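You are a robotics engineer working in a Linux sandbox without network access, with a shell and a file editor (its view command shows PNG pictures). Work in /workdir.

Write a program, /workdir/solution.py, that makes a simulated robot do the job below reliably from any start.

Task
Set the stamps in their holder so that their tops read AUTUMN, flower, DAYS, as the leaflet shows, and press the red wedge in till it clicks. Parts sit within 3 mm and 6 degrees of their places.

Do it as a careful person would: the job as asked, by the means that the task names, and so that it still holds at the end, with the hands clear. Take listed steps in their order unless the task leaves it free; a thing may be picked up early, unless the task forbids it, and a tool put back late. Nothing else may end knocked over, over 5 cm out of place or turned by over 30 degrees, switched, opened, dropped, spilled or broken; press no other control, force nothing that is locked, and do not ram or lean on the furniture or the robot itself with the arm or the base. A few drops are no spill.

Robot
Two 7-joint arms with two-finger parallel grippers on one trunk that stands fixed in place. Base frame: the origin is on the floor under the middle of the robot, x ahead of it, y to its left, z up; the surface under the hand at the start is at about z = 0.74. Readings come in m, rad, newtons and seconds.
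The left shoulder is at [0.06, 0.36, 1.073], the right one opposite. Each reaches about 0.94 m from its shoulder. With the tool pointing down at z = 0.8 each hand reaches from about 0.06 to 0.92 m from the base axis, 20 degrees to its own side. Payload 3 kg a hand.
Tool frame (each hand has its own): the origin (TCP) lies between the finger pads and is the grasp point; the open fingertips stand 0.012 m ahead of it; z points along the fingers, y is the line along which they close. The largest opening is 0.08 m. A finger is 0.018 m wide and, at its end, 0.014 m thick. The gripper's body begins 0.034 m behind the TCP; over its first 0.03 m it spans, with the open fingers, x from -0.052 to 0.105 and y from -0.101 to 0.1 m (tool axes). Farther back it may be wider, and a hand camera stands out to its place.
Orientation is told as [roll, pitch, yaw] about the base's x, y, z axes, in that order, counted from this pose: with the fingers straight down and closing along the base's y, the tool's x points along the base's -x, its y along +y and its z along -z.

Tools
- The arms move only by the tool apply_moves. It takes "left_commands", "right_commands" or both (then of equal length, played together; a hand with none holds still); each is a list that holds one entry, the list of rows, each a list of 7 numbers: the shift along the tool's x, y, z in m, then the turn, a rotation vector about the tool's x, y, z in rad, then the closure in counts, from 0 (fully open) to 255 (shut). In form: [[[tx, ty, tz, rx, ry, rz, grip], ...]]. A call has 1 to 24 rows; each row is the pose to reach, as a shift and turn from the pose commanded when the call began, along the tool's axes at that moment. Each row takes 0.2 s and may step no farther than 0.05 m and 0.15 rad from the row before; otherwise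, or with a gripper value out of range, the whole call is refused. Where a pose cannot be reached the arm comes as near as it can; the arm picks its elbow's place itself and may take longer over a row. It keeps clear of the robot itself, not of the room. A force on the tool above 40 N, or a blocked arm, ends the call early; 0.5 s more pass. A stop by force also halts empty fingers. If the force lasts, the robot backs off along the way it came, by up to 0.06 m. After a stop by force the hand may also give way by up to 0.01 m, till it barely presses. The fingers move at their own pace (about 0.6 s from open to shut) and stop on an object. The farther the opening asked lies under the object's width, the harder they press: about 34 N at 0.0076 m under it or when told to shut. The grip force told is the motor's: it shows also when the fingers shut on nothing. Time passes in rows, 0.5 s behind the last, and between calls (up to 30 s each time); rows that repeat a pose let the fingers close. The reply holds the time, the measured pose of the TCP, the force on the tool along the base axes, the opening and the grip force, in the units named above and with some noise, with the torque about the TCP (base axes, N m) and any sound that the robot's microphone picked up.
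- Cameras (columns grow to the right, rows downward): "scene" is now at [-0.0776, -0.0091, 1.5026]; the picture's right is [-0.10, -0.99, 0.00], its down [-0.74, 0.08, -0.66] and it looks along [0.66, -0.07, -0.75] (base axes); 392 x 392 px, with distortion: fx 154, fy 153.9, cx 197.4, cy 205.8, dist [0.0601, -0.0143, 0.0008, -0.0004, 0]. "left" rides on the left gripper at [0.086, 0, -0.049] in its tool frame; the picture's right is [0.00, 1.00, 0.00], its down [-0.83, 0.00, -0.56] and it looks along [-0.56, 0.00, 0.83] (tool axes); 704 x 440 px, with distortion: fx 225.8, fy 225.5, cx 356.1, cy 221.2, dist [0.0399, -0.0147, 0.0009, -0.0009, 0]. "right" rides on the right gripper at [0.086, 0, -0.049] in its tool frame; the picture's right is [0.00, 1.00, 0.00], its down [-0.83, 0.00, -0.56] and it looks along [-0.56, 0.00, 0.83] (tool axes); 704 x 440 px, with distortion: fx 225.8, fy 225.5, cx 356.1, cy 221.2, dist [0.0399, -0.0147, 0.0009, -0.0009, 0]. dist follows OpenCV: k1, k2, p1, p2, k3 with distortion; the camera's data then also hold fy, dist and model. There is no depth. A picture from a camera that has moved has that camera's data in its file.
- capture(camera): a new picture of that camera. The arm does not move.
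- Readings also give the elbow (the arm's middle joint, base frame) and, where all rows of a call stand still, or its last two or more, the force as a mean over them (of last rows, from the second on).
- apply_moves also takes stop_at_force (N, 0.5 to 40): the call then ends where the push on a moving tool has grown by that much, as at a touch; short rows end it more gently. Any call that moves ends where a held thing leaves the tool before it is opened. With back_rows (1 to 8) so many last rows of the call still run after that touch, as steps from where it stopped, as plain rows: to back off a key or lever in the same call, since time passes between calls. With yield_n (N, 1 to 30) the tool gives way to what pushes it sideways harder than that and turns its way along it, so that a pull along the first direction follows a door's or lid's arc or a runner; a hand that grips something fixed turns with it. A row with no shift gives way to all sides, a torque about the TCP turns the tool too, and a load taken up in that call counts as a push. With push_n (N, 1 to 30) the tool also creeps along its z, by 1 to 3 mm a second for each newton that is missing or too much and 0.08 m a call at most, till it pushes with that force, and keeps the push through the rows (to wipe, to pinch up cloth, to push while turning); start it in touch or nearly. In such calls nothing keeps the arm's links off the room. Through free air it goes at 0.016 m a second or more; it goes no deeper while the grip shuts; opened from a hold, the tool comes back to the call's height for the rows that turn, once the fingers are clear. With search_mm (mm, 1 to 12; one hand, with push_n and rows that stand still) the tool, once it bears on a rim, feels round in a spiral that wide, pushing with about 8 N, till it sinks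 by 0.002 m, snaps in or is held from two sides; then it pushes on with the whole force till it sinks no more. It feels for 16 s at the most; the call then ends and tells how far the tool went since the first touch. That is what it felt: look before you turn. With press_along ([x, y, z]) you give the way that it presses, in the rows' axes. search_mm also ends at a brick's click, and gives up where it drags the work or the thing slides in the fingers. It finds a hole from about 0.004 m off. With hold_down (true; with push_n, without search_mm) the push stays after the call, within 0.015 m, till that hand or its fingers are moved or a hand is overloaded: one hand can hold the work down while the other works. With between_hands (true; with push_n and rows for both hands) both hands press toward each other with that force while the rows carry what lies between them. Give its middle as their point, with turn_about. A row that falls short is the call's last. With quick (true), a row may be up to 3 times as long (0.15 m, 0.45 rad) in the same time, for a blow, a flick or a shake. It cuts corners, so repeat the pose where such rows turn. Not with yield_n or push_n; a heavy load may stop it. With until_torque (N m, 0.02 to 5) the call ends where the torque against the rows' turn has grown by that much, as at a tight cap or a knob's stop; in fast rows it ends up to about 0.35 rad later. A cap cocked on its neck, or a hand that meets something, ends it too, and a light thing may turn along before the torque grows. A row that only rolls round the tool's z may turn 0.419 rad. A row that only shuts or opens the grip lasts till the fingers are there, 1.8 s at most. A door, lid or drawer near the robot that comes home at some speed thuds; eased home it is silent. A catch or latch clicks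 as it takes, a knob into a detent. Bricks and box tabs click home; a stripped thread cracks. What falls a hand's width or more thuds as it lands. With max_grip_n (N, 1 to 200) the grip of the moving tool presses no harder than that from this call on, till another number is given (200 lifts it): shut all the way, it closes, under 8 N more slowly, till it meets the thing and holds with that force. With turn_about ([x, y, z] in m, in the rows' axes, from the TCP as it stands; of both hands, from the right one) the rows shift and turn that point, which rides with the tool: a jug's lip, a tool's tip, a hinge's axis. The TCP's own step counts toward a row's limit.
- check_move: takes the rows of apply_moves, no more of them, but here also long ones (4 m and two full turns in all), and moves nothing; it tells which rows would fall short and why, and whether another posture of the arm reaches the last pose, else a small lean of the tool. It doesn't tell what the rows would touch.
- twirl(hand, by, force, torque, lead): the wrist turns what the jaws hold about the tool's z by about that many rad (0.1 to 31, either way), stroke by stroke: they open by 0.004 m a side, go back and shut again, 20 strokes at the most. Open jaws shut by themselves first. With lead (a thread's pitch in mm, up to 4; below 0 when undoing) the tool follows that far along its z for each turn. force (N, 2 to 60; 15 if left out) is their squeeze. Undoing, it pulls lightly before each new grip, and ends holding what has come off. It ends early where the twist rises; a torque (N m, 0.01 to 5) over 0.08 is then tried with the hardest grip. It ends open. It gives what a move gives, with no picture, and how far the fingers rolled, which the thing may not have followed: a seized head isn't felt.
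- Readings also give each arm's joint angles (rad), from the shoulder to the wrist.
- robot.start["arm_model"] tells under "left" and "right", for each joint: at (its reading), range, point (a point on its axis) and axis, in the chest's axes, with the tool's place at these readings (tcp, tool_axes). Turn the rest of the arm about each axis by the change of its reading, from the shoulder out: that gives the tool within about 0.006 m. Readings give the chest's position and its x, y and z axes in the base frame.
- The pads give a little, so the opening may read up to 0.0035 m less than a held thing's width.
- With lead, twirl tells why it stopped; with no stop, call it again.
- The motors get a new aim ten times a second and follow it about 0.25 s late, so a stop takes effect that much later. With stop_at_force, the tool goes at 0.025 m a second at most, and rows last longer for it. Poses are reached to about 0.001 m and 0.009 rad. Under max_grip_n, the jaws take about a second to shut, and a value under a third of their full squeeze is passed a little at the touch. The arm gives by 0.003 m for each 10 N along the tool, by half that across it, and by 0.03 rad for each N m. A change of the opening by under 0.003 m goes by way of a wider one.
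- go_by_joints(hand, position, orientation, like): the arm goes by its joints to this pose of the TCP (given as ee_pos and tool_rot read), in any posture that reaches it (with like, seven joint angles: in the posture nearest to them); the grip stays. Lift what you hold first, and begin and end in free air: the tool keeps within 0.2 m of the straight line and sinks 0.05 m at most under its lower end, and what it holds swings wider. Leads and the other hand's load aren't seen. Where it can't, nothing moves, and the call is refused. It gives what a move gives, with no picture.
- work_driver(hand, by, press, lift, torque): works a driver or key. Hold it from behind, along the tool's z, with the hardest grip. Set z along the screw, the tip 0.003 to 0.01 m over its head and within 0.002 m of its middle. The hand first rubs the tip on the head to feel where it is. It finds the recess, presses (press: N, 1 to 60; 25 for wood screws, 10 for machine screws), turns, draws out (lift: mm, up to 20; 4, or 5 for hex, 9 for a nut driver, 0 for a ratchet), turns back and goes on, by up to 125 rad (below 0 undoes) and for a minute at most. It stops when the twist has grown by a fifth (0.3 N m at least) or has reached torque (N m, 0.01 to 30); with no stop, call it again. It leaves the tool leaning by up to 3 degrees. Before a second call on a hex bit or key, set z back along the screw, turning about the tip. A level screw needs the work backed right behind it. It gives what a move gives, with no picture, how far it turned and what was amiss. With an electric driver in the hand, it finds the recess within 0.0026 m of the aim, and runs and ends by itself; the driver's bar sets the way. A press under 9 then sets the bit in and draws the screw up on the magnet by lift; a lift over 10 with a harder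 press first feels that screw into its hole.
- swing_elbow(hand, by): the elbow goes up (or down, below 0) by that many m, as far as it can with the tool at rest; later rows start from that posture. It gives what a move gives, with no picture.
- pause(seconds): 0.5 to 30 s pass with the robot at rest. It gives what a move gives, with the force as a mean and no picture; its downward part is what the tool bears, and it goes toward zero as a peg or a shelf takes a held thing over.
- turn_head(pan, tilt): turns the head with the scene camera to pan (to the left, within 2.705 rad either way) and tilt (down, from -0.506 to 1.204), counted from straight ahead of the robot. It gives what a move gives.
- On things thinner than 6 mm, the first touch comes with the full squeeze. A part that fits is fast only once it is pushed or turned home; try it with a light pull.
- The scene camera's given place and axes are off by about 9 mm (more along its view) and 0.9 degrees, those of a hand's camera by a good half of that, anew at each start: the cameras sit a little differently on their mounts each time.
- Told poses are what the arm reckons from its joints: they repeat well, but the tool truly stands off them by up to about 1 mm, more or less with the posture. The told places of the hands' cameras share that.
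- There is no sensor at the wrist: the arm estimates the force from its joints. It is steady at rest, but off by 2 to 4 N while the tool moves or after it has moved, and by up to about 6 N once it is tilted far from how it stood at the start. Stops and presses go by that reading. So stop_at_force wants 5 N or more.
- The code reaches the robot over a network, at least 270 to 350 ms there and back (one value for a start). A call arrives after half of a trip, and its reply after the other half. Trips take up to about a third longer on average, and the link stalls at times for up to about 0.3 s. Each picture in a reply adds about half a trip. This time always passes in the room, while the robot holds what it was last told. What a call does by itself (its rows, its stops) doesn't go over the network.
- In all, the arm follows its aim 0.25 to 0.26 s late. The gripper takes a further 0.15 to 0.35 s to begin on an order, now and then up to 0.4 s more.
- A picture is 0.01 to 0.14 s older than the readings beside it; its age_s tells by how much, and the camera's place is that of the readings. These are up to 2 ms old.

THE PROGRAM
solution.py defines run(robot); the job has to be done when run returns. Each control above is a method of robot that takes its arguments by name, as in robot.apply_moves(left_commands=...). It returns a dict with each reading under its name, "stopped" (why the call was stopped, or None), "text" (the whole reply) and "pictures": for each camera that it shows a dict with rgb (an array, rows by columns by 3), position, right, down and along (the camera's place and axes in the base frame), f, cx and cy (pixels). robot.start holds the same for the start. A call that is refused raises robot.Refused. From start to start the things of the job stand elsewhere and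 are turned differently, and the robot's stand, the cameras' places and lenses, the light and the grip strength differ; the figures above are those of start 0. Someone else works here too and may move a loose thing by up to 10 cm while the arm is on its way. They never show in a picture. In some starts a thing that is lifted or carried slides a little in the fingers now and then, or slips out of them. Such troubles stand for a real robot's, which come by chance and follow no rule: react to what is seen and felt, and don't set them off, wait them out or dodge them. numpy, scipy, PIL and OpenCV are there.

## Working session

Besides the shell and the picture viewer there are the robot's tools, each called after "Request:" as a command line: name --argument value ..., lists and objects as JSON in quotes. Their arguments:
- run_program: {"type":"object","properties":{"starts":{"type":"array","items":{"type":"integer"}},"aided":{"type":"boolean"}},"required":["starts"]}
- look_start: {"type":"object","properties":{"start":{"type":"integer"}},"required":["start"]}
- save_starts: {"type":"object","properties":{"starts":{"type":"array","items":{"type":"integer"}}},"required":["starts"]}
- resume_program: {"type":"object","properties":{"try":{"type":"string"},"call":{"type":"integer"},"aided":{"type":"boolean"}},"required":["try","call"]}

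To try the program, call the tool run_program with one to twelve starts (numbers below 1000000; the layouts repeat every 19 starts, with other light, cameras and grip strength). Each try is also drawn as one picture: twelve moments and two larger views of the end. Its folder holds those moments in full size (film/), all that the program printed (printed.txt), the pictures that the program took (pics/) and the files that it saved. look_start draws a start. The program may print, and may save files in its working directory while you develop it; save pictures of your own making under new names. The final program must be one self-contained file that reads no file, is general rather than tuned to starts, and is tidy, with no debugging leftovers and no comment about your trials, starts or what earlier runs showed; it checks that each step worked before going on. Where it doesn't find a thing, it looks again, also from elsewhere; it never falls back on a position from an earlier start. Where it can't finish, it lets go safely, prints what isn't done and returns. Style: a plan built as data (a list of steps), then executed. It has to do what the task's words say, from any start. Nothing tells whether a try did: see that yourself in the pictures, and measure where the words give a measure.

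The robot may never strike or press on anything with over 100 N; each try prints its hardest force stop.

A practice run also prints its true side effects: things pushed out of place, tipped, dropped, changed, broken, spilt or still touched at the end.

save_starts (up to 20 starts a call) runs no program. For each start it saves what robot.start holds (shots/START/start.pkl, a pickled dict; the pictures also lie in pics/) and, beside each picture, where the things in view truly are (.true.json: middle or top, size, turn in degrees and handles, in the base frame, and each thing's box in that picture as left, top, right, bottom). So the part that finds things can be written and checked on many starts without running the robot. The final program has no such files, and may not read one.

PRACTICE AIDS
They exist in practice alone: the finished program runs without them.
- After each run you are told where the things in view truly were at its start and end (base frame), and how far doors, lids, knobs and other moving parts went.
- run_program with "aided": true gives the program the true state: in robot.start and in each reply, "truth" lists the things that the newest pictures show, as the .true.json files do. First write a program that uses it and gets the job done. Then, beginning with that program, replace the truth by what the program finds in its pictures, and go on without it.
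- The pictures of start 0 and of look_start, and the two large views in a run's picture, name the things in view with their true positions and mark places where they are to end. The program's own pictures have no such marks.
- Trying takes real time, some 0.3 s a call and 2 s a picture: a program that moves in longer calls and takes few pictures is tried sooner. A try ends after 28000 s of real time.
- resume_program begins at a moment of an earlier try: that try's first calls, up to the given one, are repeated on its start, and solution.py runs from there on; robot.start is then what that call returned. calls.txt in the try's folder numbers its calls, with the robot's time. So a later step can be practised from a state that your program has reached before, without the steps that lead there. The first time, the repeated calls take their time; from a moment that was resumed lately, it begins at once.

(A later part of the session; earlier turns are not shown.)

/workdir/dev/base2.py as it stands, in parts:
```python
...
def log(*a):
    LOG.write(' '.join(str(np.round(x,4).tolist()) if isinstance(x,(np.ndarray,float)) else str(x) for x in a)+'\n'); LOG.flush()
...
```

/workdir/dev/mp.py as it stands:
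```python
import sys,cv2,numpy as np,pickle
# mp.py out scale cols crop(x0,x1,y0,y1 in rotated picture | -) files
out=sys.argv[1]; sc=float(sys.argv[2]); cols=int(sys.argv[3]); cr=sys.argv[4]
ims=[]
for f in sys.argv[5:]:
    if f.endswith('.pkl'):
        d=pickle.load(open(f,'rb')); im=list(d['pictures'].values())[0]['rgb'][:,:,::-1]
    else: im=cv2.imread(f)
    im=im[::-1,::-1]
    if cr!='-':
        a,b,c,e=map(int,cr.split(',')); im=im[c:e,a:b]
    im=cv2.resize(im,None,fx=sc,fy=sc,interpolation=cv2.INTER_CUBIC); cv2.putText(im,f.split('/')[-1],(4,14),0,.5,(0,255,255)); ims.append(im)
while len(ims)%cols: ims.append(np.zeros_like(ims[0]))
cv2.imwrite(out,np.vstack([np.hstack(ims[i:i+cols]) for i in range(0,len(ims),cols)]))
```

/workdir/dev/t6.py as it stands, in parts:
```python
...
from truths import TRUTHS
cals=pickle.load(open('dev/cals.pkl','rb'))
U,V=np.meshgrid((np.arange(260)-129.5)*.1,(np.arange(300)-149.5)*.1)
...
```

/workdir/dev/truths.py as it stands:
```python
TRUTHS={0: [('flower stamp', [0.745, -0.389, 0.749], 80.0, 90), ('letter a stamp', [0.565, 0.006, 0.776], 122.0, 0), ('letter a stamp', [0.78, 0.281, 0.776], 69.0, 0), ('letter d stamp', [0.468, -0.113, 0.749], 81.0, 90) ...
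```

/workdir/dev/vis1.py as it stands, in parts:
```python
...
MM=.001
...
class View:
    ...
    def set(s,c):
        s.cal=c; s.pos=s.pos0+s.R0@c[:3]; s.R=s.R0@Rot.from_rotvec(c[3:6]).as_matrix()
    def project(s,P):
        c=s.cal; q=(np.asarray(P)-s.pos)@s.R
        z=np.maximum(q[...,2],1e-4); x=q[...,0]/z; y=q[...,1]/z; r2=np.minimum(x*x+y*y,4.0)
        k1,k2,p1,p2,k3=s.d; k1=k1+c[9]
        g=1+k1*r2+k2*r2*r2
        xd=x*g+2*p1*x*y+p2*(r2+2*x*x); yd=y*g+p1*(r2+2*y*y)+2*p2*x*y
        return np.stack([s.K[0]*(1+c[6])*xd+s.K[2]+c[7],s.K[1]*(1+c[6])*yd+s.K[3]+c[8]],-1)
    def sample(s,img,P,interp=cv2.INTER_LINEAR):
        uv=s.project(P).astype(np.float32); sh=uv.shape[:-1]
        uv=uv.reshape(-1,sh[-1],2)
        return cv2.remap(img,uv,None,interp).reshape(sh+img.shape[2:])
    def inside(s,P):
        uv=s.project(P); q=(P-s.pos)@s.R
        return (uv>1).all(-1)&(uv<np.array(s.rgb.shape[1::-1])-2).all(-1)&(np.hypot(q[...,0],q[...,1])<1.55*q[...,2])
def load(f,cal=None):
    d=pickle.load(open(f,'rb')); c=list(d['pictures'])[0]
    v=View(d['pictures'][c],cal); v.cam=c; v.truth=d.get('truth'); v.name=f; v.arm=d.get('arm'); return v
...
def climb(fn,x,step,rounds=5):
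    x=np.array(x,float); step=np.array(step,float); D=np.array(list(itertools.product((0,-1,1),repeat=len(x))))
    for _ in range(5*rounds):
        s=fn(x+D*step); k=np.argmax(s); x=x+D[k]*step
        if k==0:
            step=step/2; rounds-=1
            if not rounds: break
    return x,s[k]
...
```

View /workdir/v/m1.png

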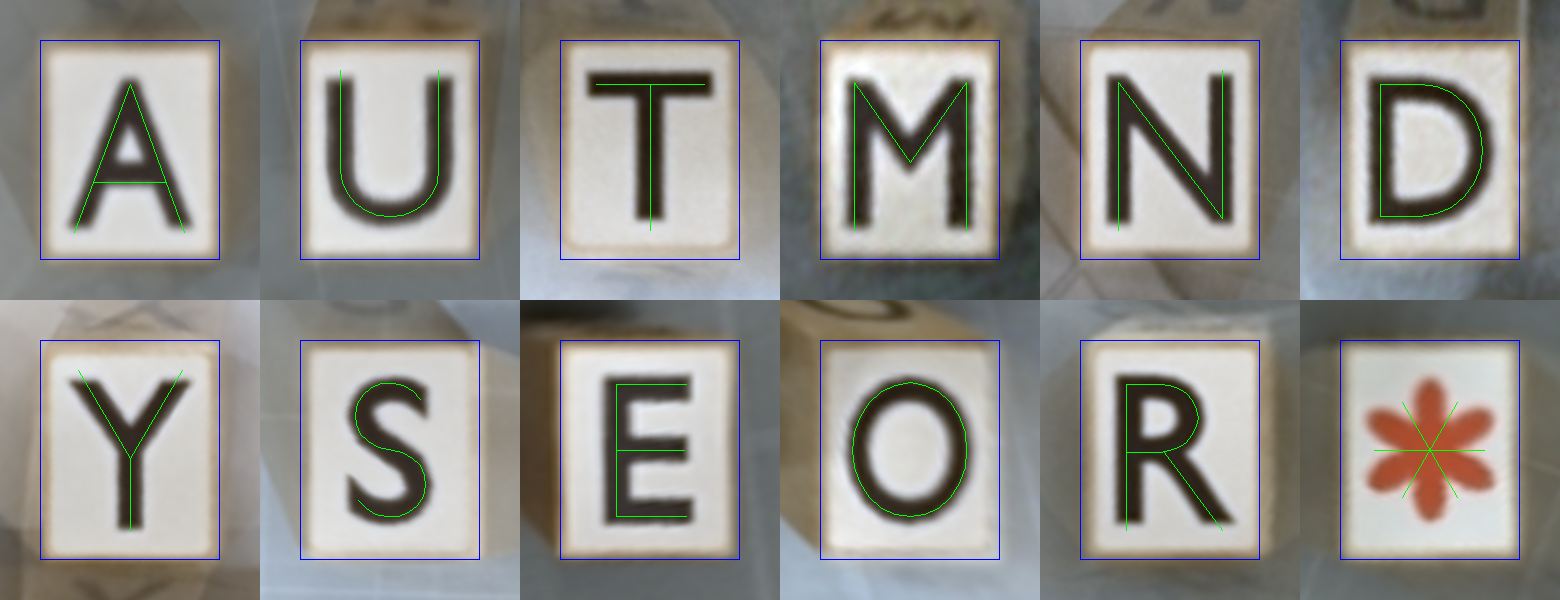

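View /workdir/v/m2.png

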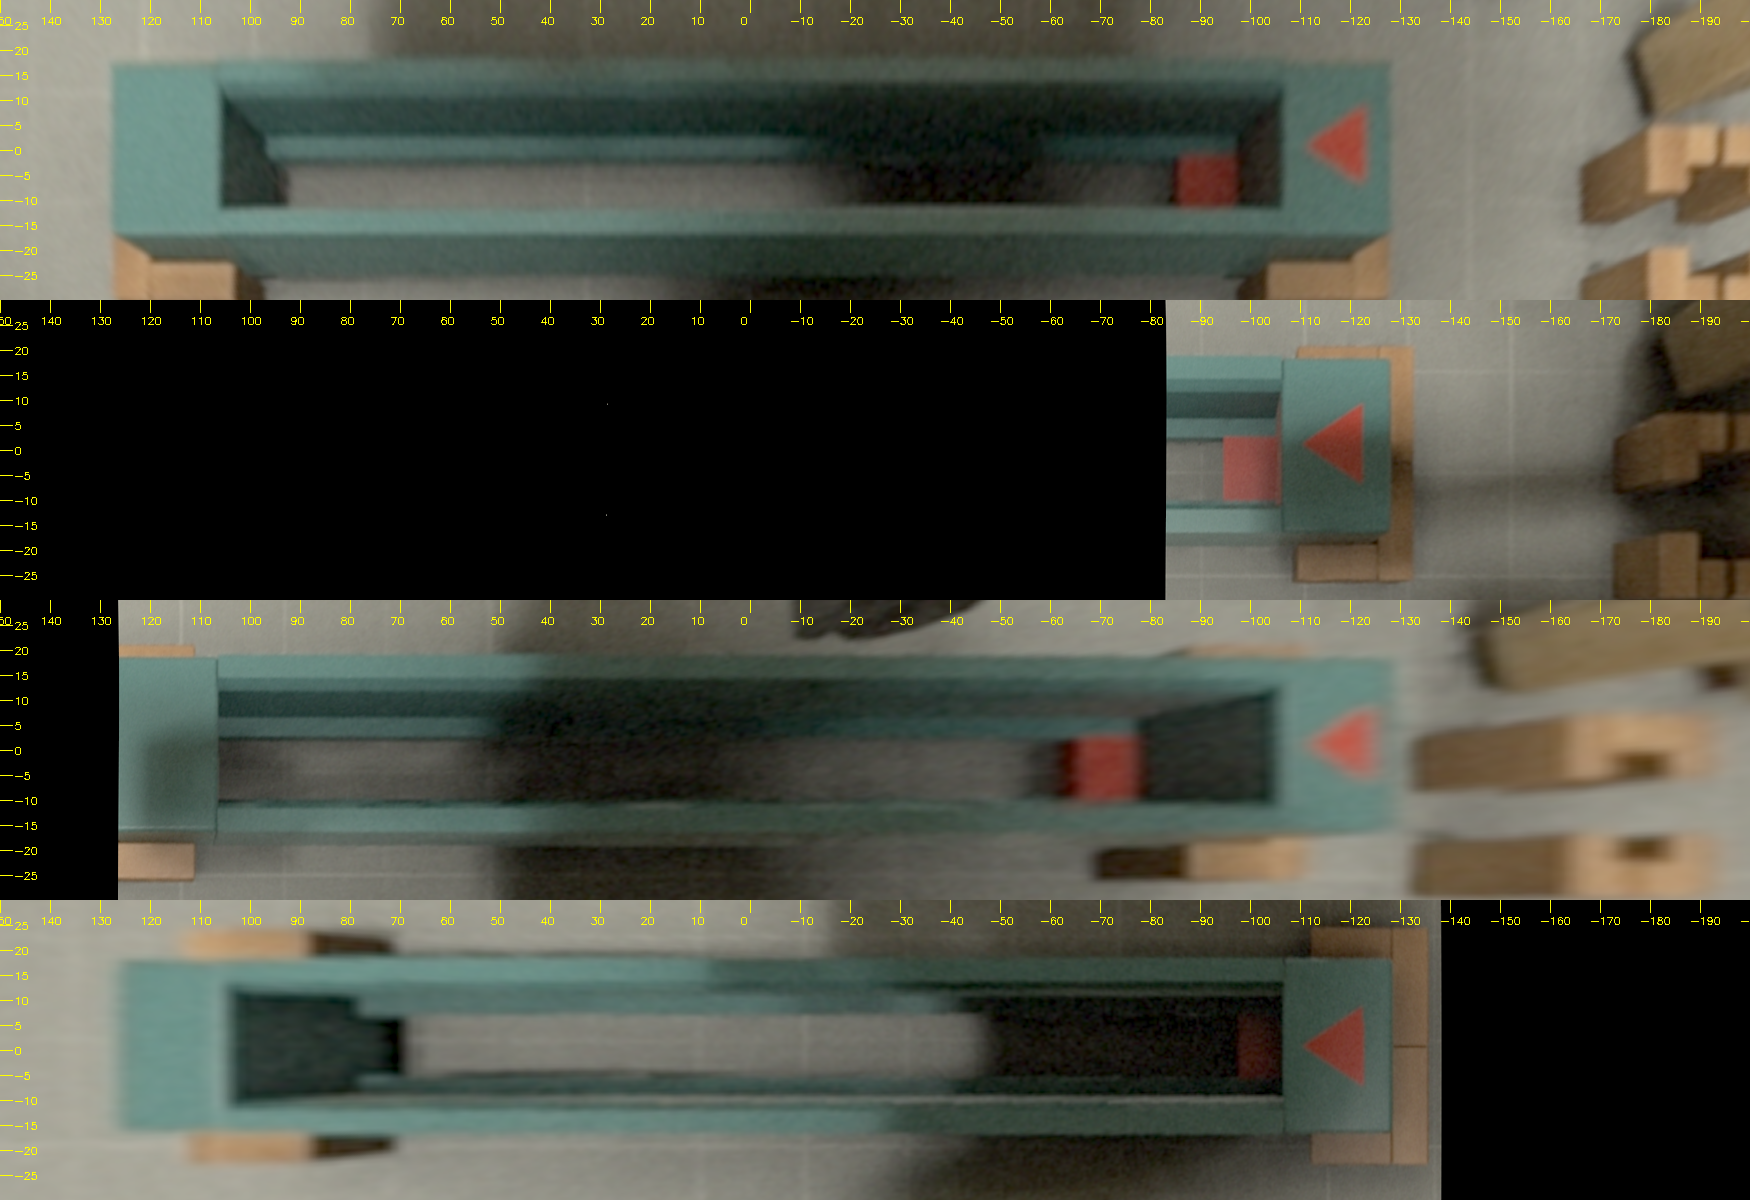

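```bash
cd /workdir && cat > dev/t7.py <<'E'
from vis1 import *
mean=pickle.load(open('dev/mean.pkl','rb'))
S0={'A':[[(-5.4,-8.3),(0,5.6),(5.4,-8.3)],[(-3,-2.2),(3,-2.2)]],
'U':[[(-5,9),(-5,-2),(-4,-4.9),(-1.6,-6.3),(1.6,-6.3),(4,-4.9),(5,-2),(5,9)]],
'T':[[(-5.4,6.5),(5.4,6.5)],[(0,6.5),(0,-6.5)]],
'M':[[(-5.2,-9),(-5.2,7.2),(0,-.4),(5.2,7.2),(5.2,-9)]],
'N':[[(-5.2,-9),(-5.2,7),(5.2,-7),(5.2,9)]],
'D':[[(-4.9,6.3),(-4.9,-6.3),(0,-6.3),(3.6,-4.8),(5.4,-1.6),(5.4,1.6),(3.6,4.8),(0,6.3),(-4.9,6.3)]],
'Y':[[(-5.4,8),(0,0),(5.4,8)],[(0,0),(0,-7)]],
'S':[[(3,4.8),(1.2,6.2),(-1.2,6.2),(-2.8,4.4),(-2.4,2.2),(2,-1),(3.2,-3.4),(2,-5.8),(-.8,-6.2),(-3.3,-4.6)]],
'E':[[(3.4,6.3),(-3.4,6.3),(-3.4,-6.3),(3.4,-6.3)],[(-3.4,0),(3,0)]],
'O':[[(5.3*np.cos(a),6.2*np.sin(a)) for a in np.radians(np.arange(0,361,30))]],
'R':[[(-4.3,-9),(-4.3,6.3),(0,6.3),(2.3,4.8),(2.3,2),(0,.4),(-4.3,.4)],[(0,.4),(5.6,-8)]]}
U,V=np.meshgrid((np.arange(260)-129.5)*.1,(np.arange(300)-149.5)*.1)
from scipy.special import erf
def rend(st,u,v,w=1.2,cap=7.5,bl=.45):
    d=np.full(u.shape,99.)
    for s in st:
        for a,b in zip(s[:-1],s[1:]):
            e=b-a; t=np.clip(((u-a[0])*e[0]+(v-a[1])*e[1])/(e@e+1e-9),0,1); d=np.minimum(d,np.hypot(u-a[0]-t*e[0],v-a[1]-t*e[1]))
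    return .5+.5*erf(np.maximum(d-w,abs(v)-cap)/bl/1.414)
out={}
for c,st in S0.items():
    im=mean[c]; g=im[...,1]
    # centre on the label
    m=(im[...,2]/np.percentile(im[60:240,60:200,2],80)).clip(0,1)
    px=np.r_[m[52:68],m[232:248]].mean(0); py=np.c_[m[:,52:62],m[:,198:208]].mean(1)
    gx=np.gradient(px); gy=np.gradient(py)
    def pk(g,a,b):
        w=np.maximum(g[a:b]-.5*g[a:b].max(),0); return (w*np.arange(a,b)).sum()/w.sum()
    x0,x1,y0,y1=pk(gx,35,62),pk(-gx,198,228),pk(gy,35,62),pk(-gy,240,270)
    ox,oy=((x0+x1)/2-129.5)*.1,((y0+y1)/2-149.5)*.1
    u,v=(U-ox)[::3,::3],(V-oy)[::3,::3]; gg=g[::3,::3]; k=(abs(u)<7.3)&(abs(v)<9); u,v,gg=u[k],v[k],gg[k]
    n=np.cumsum([len(s) for s in st])[:-1]; x0_=np.concatenate(st).ravel()
    def fn(x):
        r=rend(np.split(x[:-5].reshape(-1,2),n),u,v,*x[-5:-2]); return np.r_[(x[-2]+x[-1]*r-gg),.25*(x[:-5]-x0_),(x[-5]-1.2)*30,(x[-4]-7.5)*30]
    s=least_squares(fn,np.r_[x0_,1.2,7.5,.45,.15,.85]); out[c]=np.split(s.x[:-5].reshape(-1,2),n)
    print(c,'off %.2f %.2f size %.1f %.1f'%(ox,oy,(x1-x0)*.1,(y1-y0)*.1),'rms %.3f'%np.sqrt(np.mean(s.fun**2)),s.x[-5:-2].round(2),[' '.join('%.1f,%.1f'%tuple(p) for p in a) for a in out[c]])
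E
python3 dev/t7.py; python3 - <<'E'
import json,glob
for f in sorted(glob.glob('/workdir/shots/0/**/*.true.json',recursive=True))[:1]+sorted(glob.glob('/workdir/shots/0/**/*scene*.true.json',recursive=True)):
    d=json.load(open(f)); d=d if isinstance(d,list) else d.get('things',d)
    for t in d:
        if 'stamp' not in t['name'] or 'holder' in t['name']: print({k:v for k,v in t.items() if k!='box'})
E
python3 - <<'E'
import sys; sys.path.insert(0,'/workdir/dev')
from truths import TRUTHS
import numpy as np
for s,T in TRUTHS.items() if isinstance(TRUTHS,dict) else enumerate(TRUTHS):
    h=[t for t in T if 'holder' in t[0]][0]; B=np.array(h[1][:2])-[.075,0]
    print(s,B.round(3),h[1][2],h[2],[(t[0].replace('letter ','').replace(' stamp',''),(np.array(t[1][:2])-B).round(3).tolist(),t[1][2],t[2]) for t in T if ('wedge' in t[0] or t[0].endswith('stamp')) and t[1][2]<.77])
E
```

```text
A off 0.13 -0.27 size 16.5 20.4 rms 0.037 [1.19 7.5  0.36] ['-5.4,-8.3 -0.2,6.1 5.3,-8.3', '-3.0,-2.1 2.9,-2.1']
U off 0.13 -0.11 size 16.4 20.4 rms 0.043 [1.21 7.5  0.42] ['-5.1,9.0 -5.1,-2.6 -4.0,-5.0 -1.5,-6.3 1.7,-6.1 3.8,-4.9 4.8,-2.7 4.9,9.0']
T off -0.05 0.52 size 15.9 19.7 rms 0.043 [1.21 7.5  0.42] ['-5.1,6.0 5.2,6.0', '0.0,6.1 0.1,-6.6']
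M off -0.04 -0.24 size 16.5 20.6 rms 0.059 [1.2  7.5  0.42] ['-5.2,-9.0 -4.9,6.1 0.0,-0.4 5.1,6.3 5.0,-9.0']
N off -0.00 0.12 size 16.0 20.0 rms 0.037 [1.2  7.5  0.29] ['-5.1,-9.0 -5.0,6.3 5.1,-6.6 5.1,9.0']
D off 0.19 0.22 size 16.1 20.4 rms 0.039 [1.2 7.5 0.4] ['-5.1,6.0 -5.0,-6.6 1.0,-6.1 3.5,-4.5 4.9,-1.8 4.8,1.7 3.2,4.3 0.5,5.7 -5.1,5.9']
Y off -0.00 -0.65 size 15.9 20.0 rms 0.028 [1.2 7.5 0.3] ['-4.7,7.6 0.1,0.9 4.8,7.7', '0.0,0.3 0.0,-6.2']
S off 0.47 0.05 size 16.9 20.0 rms 0.051 [1.2  7.5  0.35] ['2.3,5.0 1.1,6.0 -2.0,5.8 -3.5,3.9 -2.7,1.5 1.7,-1.5 2.5,-3.9 1.6,-5.7 -1.5,-6.5 -3.7,-5.0']
E off -0.41 -0.02 size 16.9 20.6 rms 0.042 [1.21 7.5  0.37] ['3.3,6.2 -2.9,6.1 -2.9,-6.2 3.7,-6.1', '-3.0,0.0 3.1,0.1']
O off -0.09 0.14 size 16.3 19.6 rms 0.060 [1.18 7.5  0.38] ['5.2,0.7 4.4,3.4 2.5,5.4 -0.1,6.1 -2.6,5.3 -4.6,3.0 -5.2,-0.1 -4.6,-3.1 -2.9,-5.4 -0.2,-6.5 2.8,-5.6 4.7,-3.2 5.2,-0.5']
R off 0.46 -0.08 size 16.2 20.1 rms 0.051 [1.22 7.49 0.35] ['-4.5,-9.0 -4.6,6.7 -0.1,6.0 1.5,4.6 1.6,2.3 -0.1,0.2 -4.3,0.0', '-0.6,-0.0 5.1,-8.2']
{'name': 'locking wedge', 'centre': [0.663, -0.075, 0.776], 'size': [0.012, 0.022, 0.036], 'yaw': -121.0, 'tilt': 0, 'foot_top_z': [0.758, 0.794]}
{'name': 'stamp holder', 'centre': [0.755, -0.02, 0.768], 'size': [0.257, 0.035, 0.021], 'yaw': -90.0, 'tilt': 0, 'foot_top_z': [0.758, 0.779]}
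{'name': 'locking wedge', 'centre': [0.663, -0.075, 0.776], 'size': [0.012, 0.022, 0.036], 'yaw': -121.0, 'tilt': 0, 'foot_top_z': [0.758, 0.794]}
{'name': 'stamp holder', 'centre': [0.755, -0.02, 0.768], 'size': [0.257, 0.035, 0.021], 'yaw': -90.0, 'tilt': 0, 'foot_top_z': [0.758, 0.779]}
0 [ 0.68 -0.02] 0.768 -90.0 [('flower', [0.065, -0.369], 0.749, 80.0), ('d', [-0.212, -0.093], 0.749, 81.0)]
1 [ 0.68 -0.02] 0.768 -90.0 []Traceback (most recent call last):
  File "<stdin>", line 5, in <module>
IndexError: list index out of range
```

```bash
cd /workdir && cat > dev/t8.py <<'E'
from vis1 import *
cals=pickle.load(open('dev/cals.pkl','rb'))
from truths import TRUTHS
s=7; cal,dz,pos=cals[s]; H=np.array([t for t in TRUTHS[s] if 'holder' in t[0]][0][1][:2]); res=.0008
Y,X=np.meshgrid(H[1]+.7-(np.arange(1500)+.5)*res,H[0]+.27-(np.arange(800)+.5)*res)
P=np.stack([X,Y,np.full_like(X,.758+dz*MM)],-1); acc=0; W=0
for f in glob.glob(f'runs/006_start{s}/s_*.pkl'):
    v=load(f); v.set(cal[v.cam]); d=P-v.pos; w=v.inside(P)*(-d[...,2]/np.linalg.norm(d,axis=-1))**30*(v.project(P)[...,1]<290)+1e-30
    acc=acc+v.sample(v.f,P)*w[...,None]; W=W+w
im=(acc/W[...,None])[...,::-1].clip(0,255).astype(np.uint8).copy()
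for y in range(-500,701,50): x=int((700-y)/.8); cv2.line(im,(x,0),(x,800),(0,200,200),1) if y%100==0 else 0; cv2.putText(im,str(y),(x-10,24),0,.35,(0,255,255))
for x in range(-350,271,50): y=int((270-x)/.8); cv2.line(im,(0,y),(1500,y),(0,200,200),1) if x%100==0 else 0; cv2.putText(im,str(x),(14,y),0,.35,(0,255,255))
cv2.imwrite('v/m1.png',im)
E
python3 dev/t8.py
```

```text
Traceback (most recent call last):
  File "/workdir/dev/t8.py", line 4, in <module>
    s=7; cal,dz,pos=cals[s]; H=np.array([t for t in TRUTHS[s] if 'holder' in t[0]][0][1][:2]); res=.0008
                                        ~~~~~~~~~~~~~~~~~~~~~~~~~~~~~~~~~~~~~~~~~~^^^
IndexError: list index out of range
```

```bash
cd /workdir && python3 - <<'E'
import sys; sys.path.insert(0,'/workdir/dev')
from truths import TRUTHS
import numpy as np
for s in range(19):
    T=TRUTHS[s]
    h=[t for t in T if 'holder' in t[0]]; r=[t for t in T if 'letter r' in t[0]]; e=[t for t in T if 'letter e' in t[0]]
    B=np.array(h[0][1][:2])-[.075,0] if h else np.array(r[0][1][:2])-[.01,-.15] if r else np.array(e[0][1][:2])-[-.045,.26]
    print(s,B.round(3),len(T),[(t[0].replace('letter ','').replace(' stamp',''),(np.array(t[1][:2])-B).round(3).tolist(),t[1][2],t[2]) for t in T if ('wedge' in t[0] or t[0].endswith('stamp')) and t[1][2]<.775])
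E
sed -i "s/H=np.array(\[t for t in TRUTHS\[s\] if 'holder' in t\[0\]\]\[0\]\[1\]\[:2\])/H=np.array([t for t in TRUTHS[s] if 'letter e' in t[0]][0][1][:2])+[.12,-.26]/" dev/t8.py && python3 dev/t8.py && echo ok
```

```text
0 [ 0.68 -0.02] 16 [('flower', [0.065, -0.369], 0.749, 80.0), ('d', [-0.212, -0.093], 0.749, 81.0)]
1 [ 0.68 -0.02] 16 []
2 [0.63 0.13] 16 [('t', [0.0, -0.381], 0.751, 173.0), ('locking wedge', [-0.184, -0.153], 0.758, 152.0)]
3 [0.73 0.03] 16 [('m', [-0.217, 0.018], 0.751, -80.0), ('u', [0.021, -0.403], 0.749, 145.0), ('y', [-0.193, -0.049], 0.758, 90.0)]
4 [0.68 0.03] 16 []
5 [ 0.73 -0.07] 16 []
6 [0.68 0.08] 16 [('s', [-0.22, -0.011], 0.749, -120.0)]
7 [0.68 0.08] 15 [('a', [-0.207, 0.041], 0.749, 35.0), ('t', [-0.194, -0.106], 0.758, -135.0), ('locking wedge', [-0.123, -0.372], 0.746, -88.0)]
8 [ 0.68 -0.02] 16 []
9 [ 0.63 -0.07] 15 []
10 [0.68 0.13] 16 [('flower', [-0.193, -0.213], 0.749, -66.0)]
11 [0.68 0.08] 16 []
12 [0.63 0.08] 16 []
13 [0.63 0.08] 16 []
14 [0.63 0.13] 16 [('flower', [-0.192, 0.042], 0.749, 132.0), ('y', [-0.215, -0.06], 0.751, -114.0)]
15 [ 0.63 -0.02] 15 [('t', [-0.187, -0.009], 0.758, -27.0)]
16 [0.63 0.03] 16 []
17 [ 0.63 -0.02] 16 [('u', [-0.029, -0.359], 0.758, -109.0)]
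18 [0.73 0.03] 16 [('flower', [-0.042, -0.412], 0.749, 134.0)]
ok
```

View /workdir/v/m1.png

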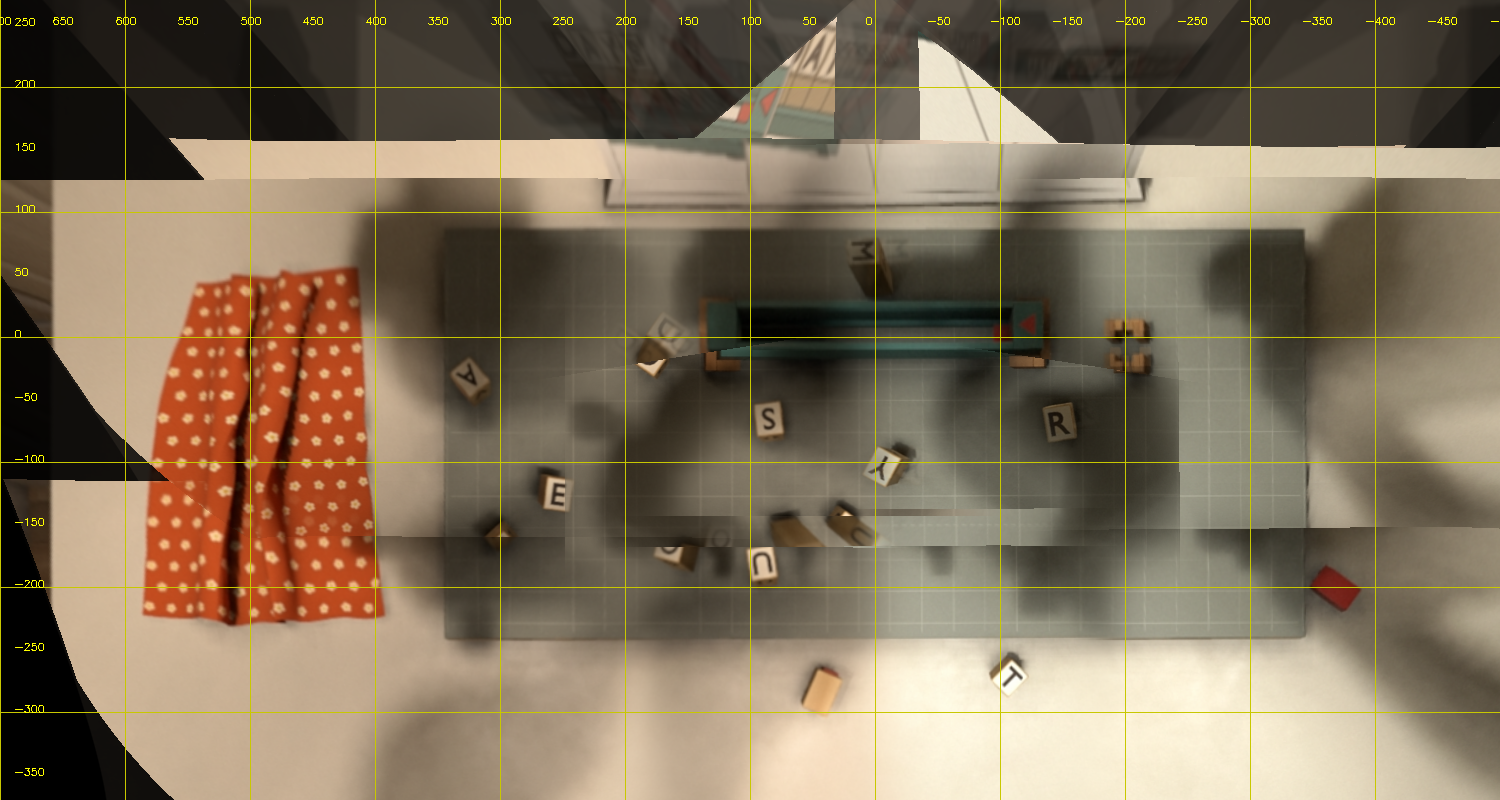

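```bash
cd /workdir && python3 dev/mp.py v/m1.png 1 2 - runs/006_start7/s_left1.pkl runs/006_start7/s_right2.pkl runs/006_start7/s_left4.pkl runs/006_start7/s_right4.pkl && cat > dev/t9.py <<'E'
from vis1 import *
cals=pickle.load(open('dev/cals.pkl','rb'))
from truths import TRUTHS
for s in (7,0,3,14):
    cal,dz,pos=cals[s]; H=np.array([t for t in TRUTHS[s] if 'letter e' in t[0]][0][1][:2])+[.12,-.26]
    V=[load(f) for f in glob.glob(f'runs/006_start{s}/s_*.pkl')]
    for v in V: v.set(cal[v.cam]); g=np.log(v.ink+5); v.h=cv2.GaussianBlur(g,(0,0),1)-cv2.GaussianBlur(g,(0,0),4)
    a,b=np.meshgrid(np.arange(0.02,.2,.002),np.arange(-.2,.2,.002))
    def sc(X):
        o=[]
        for x0,an in X:
            P=np.stack([H[0]+x0+a*np.cos(an),H[1]+b,.74+a*np.sin(an)],-1); M=np.array([v.inside(P) for v in V]); I=np.array([v.sample(v.h,P) for v in V])*M
            o.append(((I.sum(0)**2-(I**2).sum(0)).sum())/((M.sum(0)-1)*(I**2).sum(0)).sum())
        return np.array(o)
    X=np.array([(x,an) for x in np.arange(.07,.2,.008) for an in np.radians(np.arange(0,90,5))]); x,sv=climb(sc,X[np.argmax(sc(X))],[.003,.03],3); print(s,x[0],np.degrees(x[1]),sv)
E
python3 dev/t9.py
```

```text
7 0.11650000000000005 59.99999999999999 0.3249503966315922
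0 0.12150000000000005 60.70281653651883 0.3580610435115872
3 0.12275000000000005 60.15662015617742 0.40905327929043067
14 0.10850000000000004 60.00000000000001 0.3633167767488088
```

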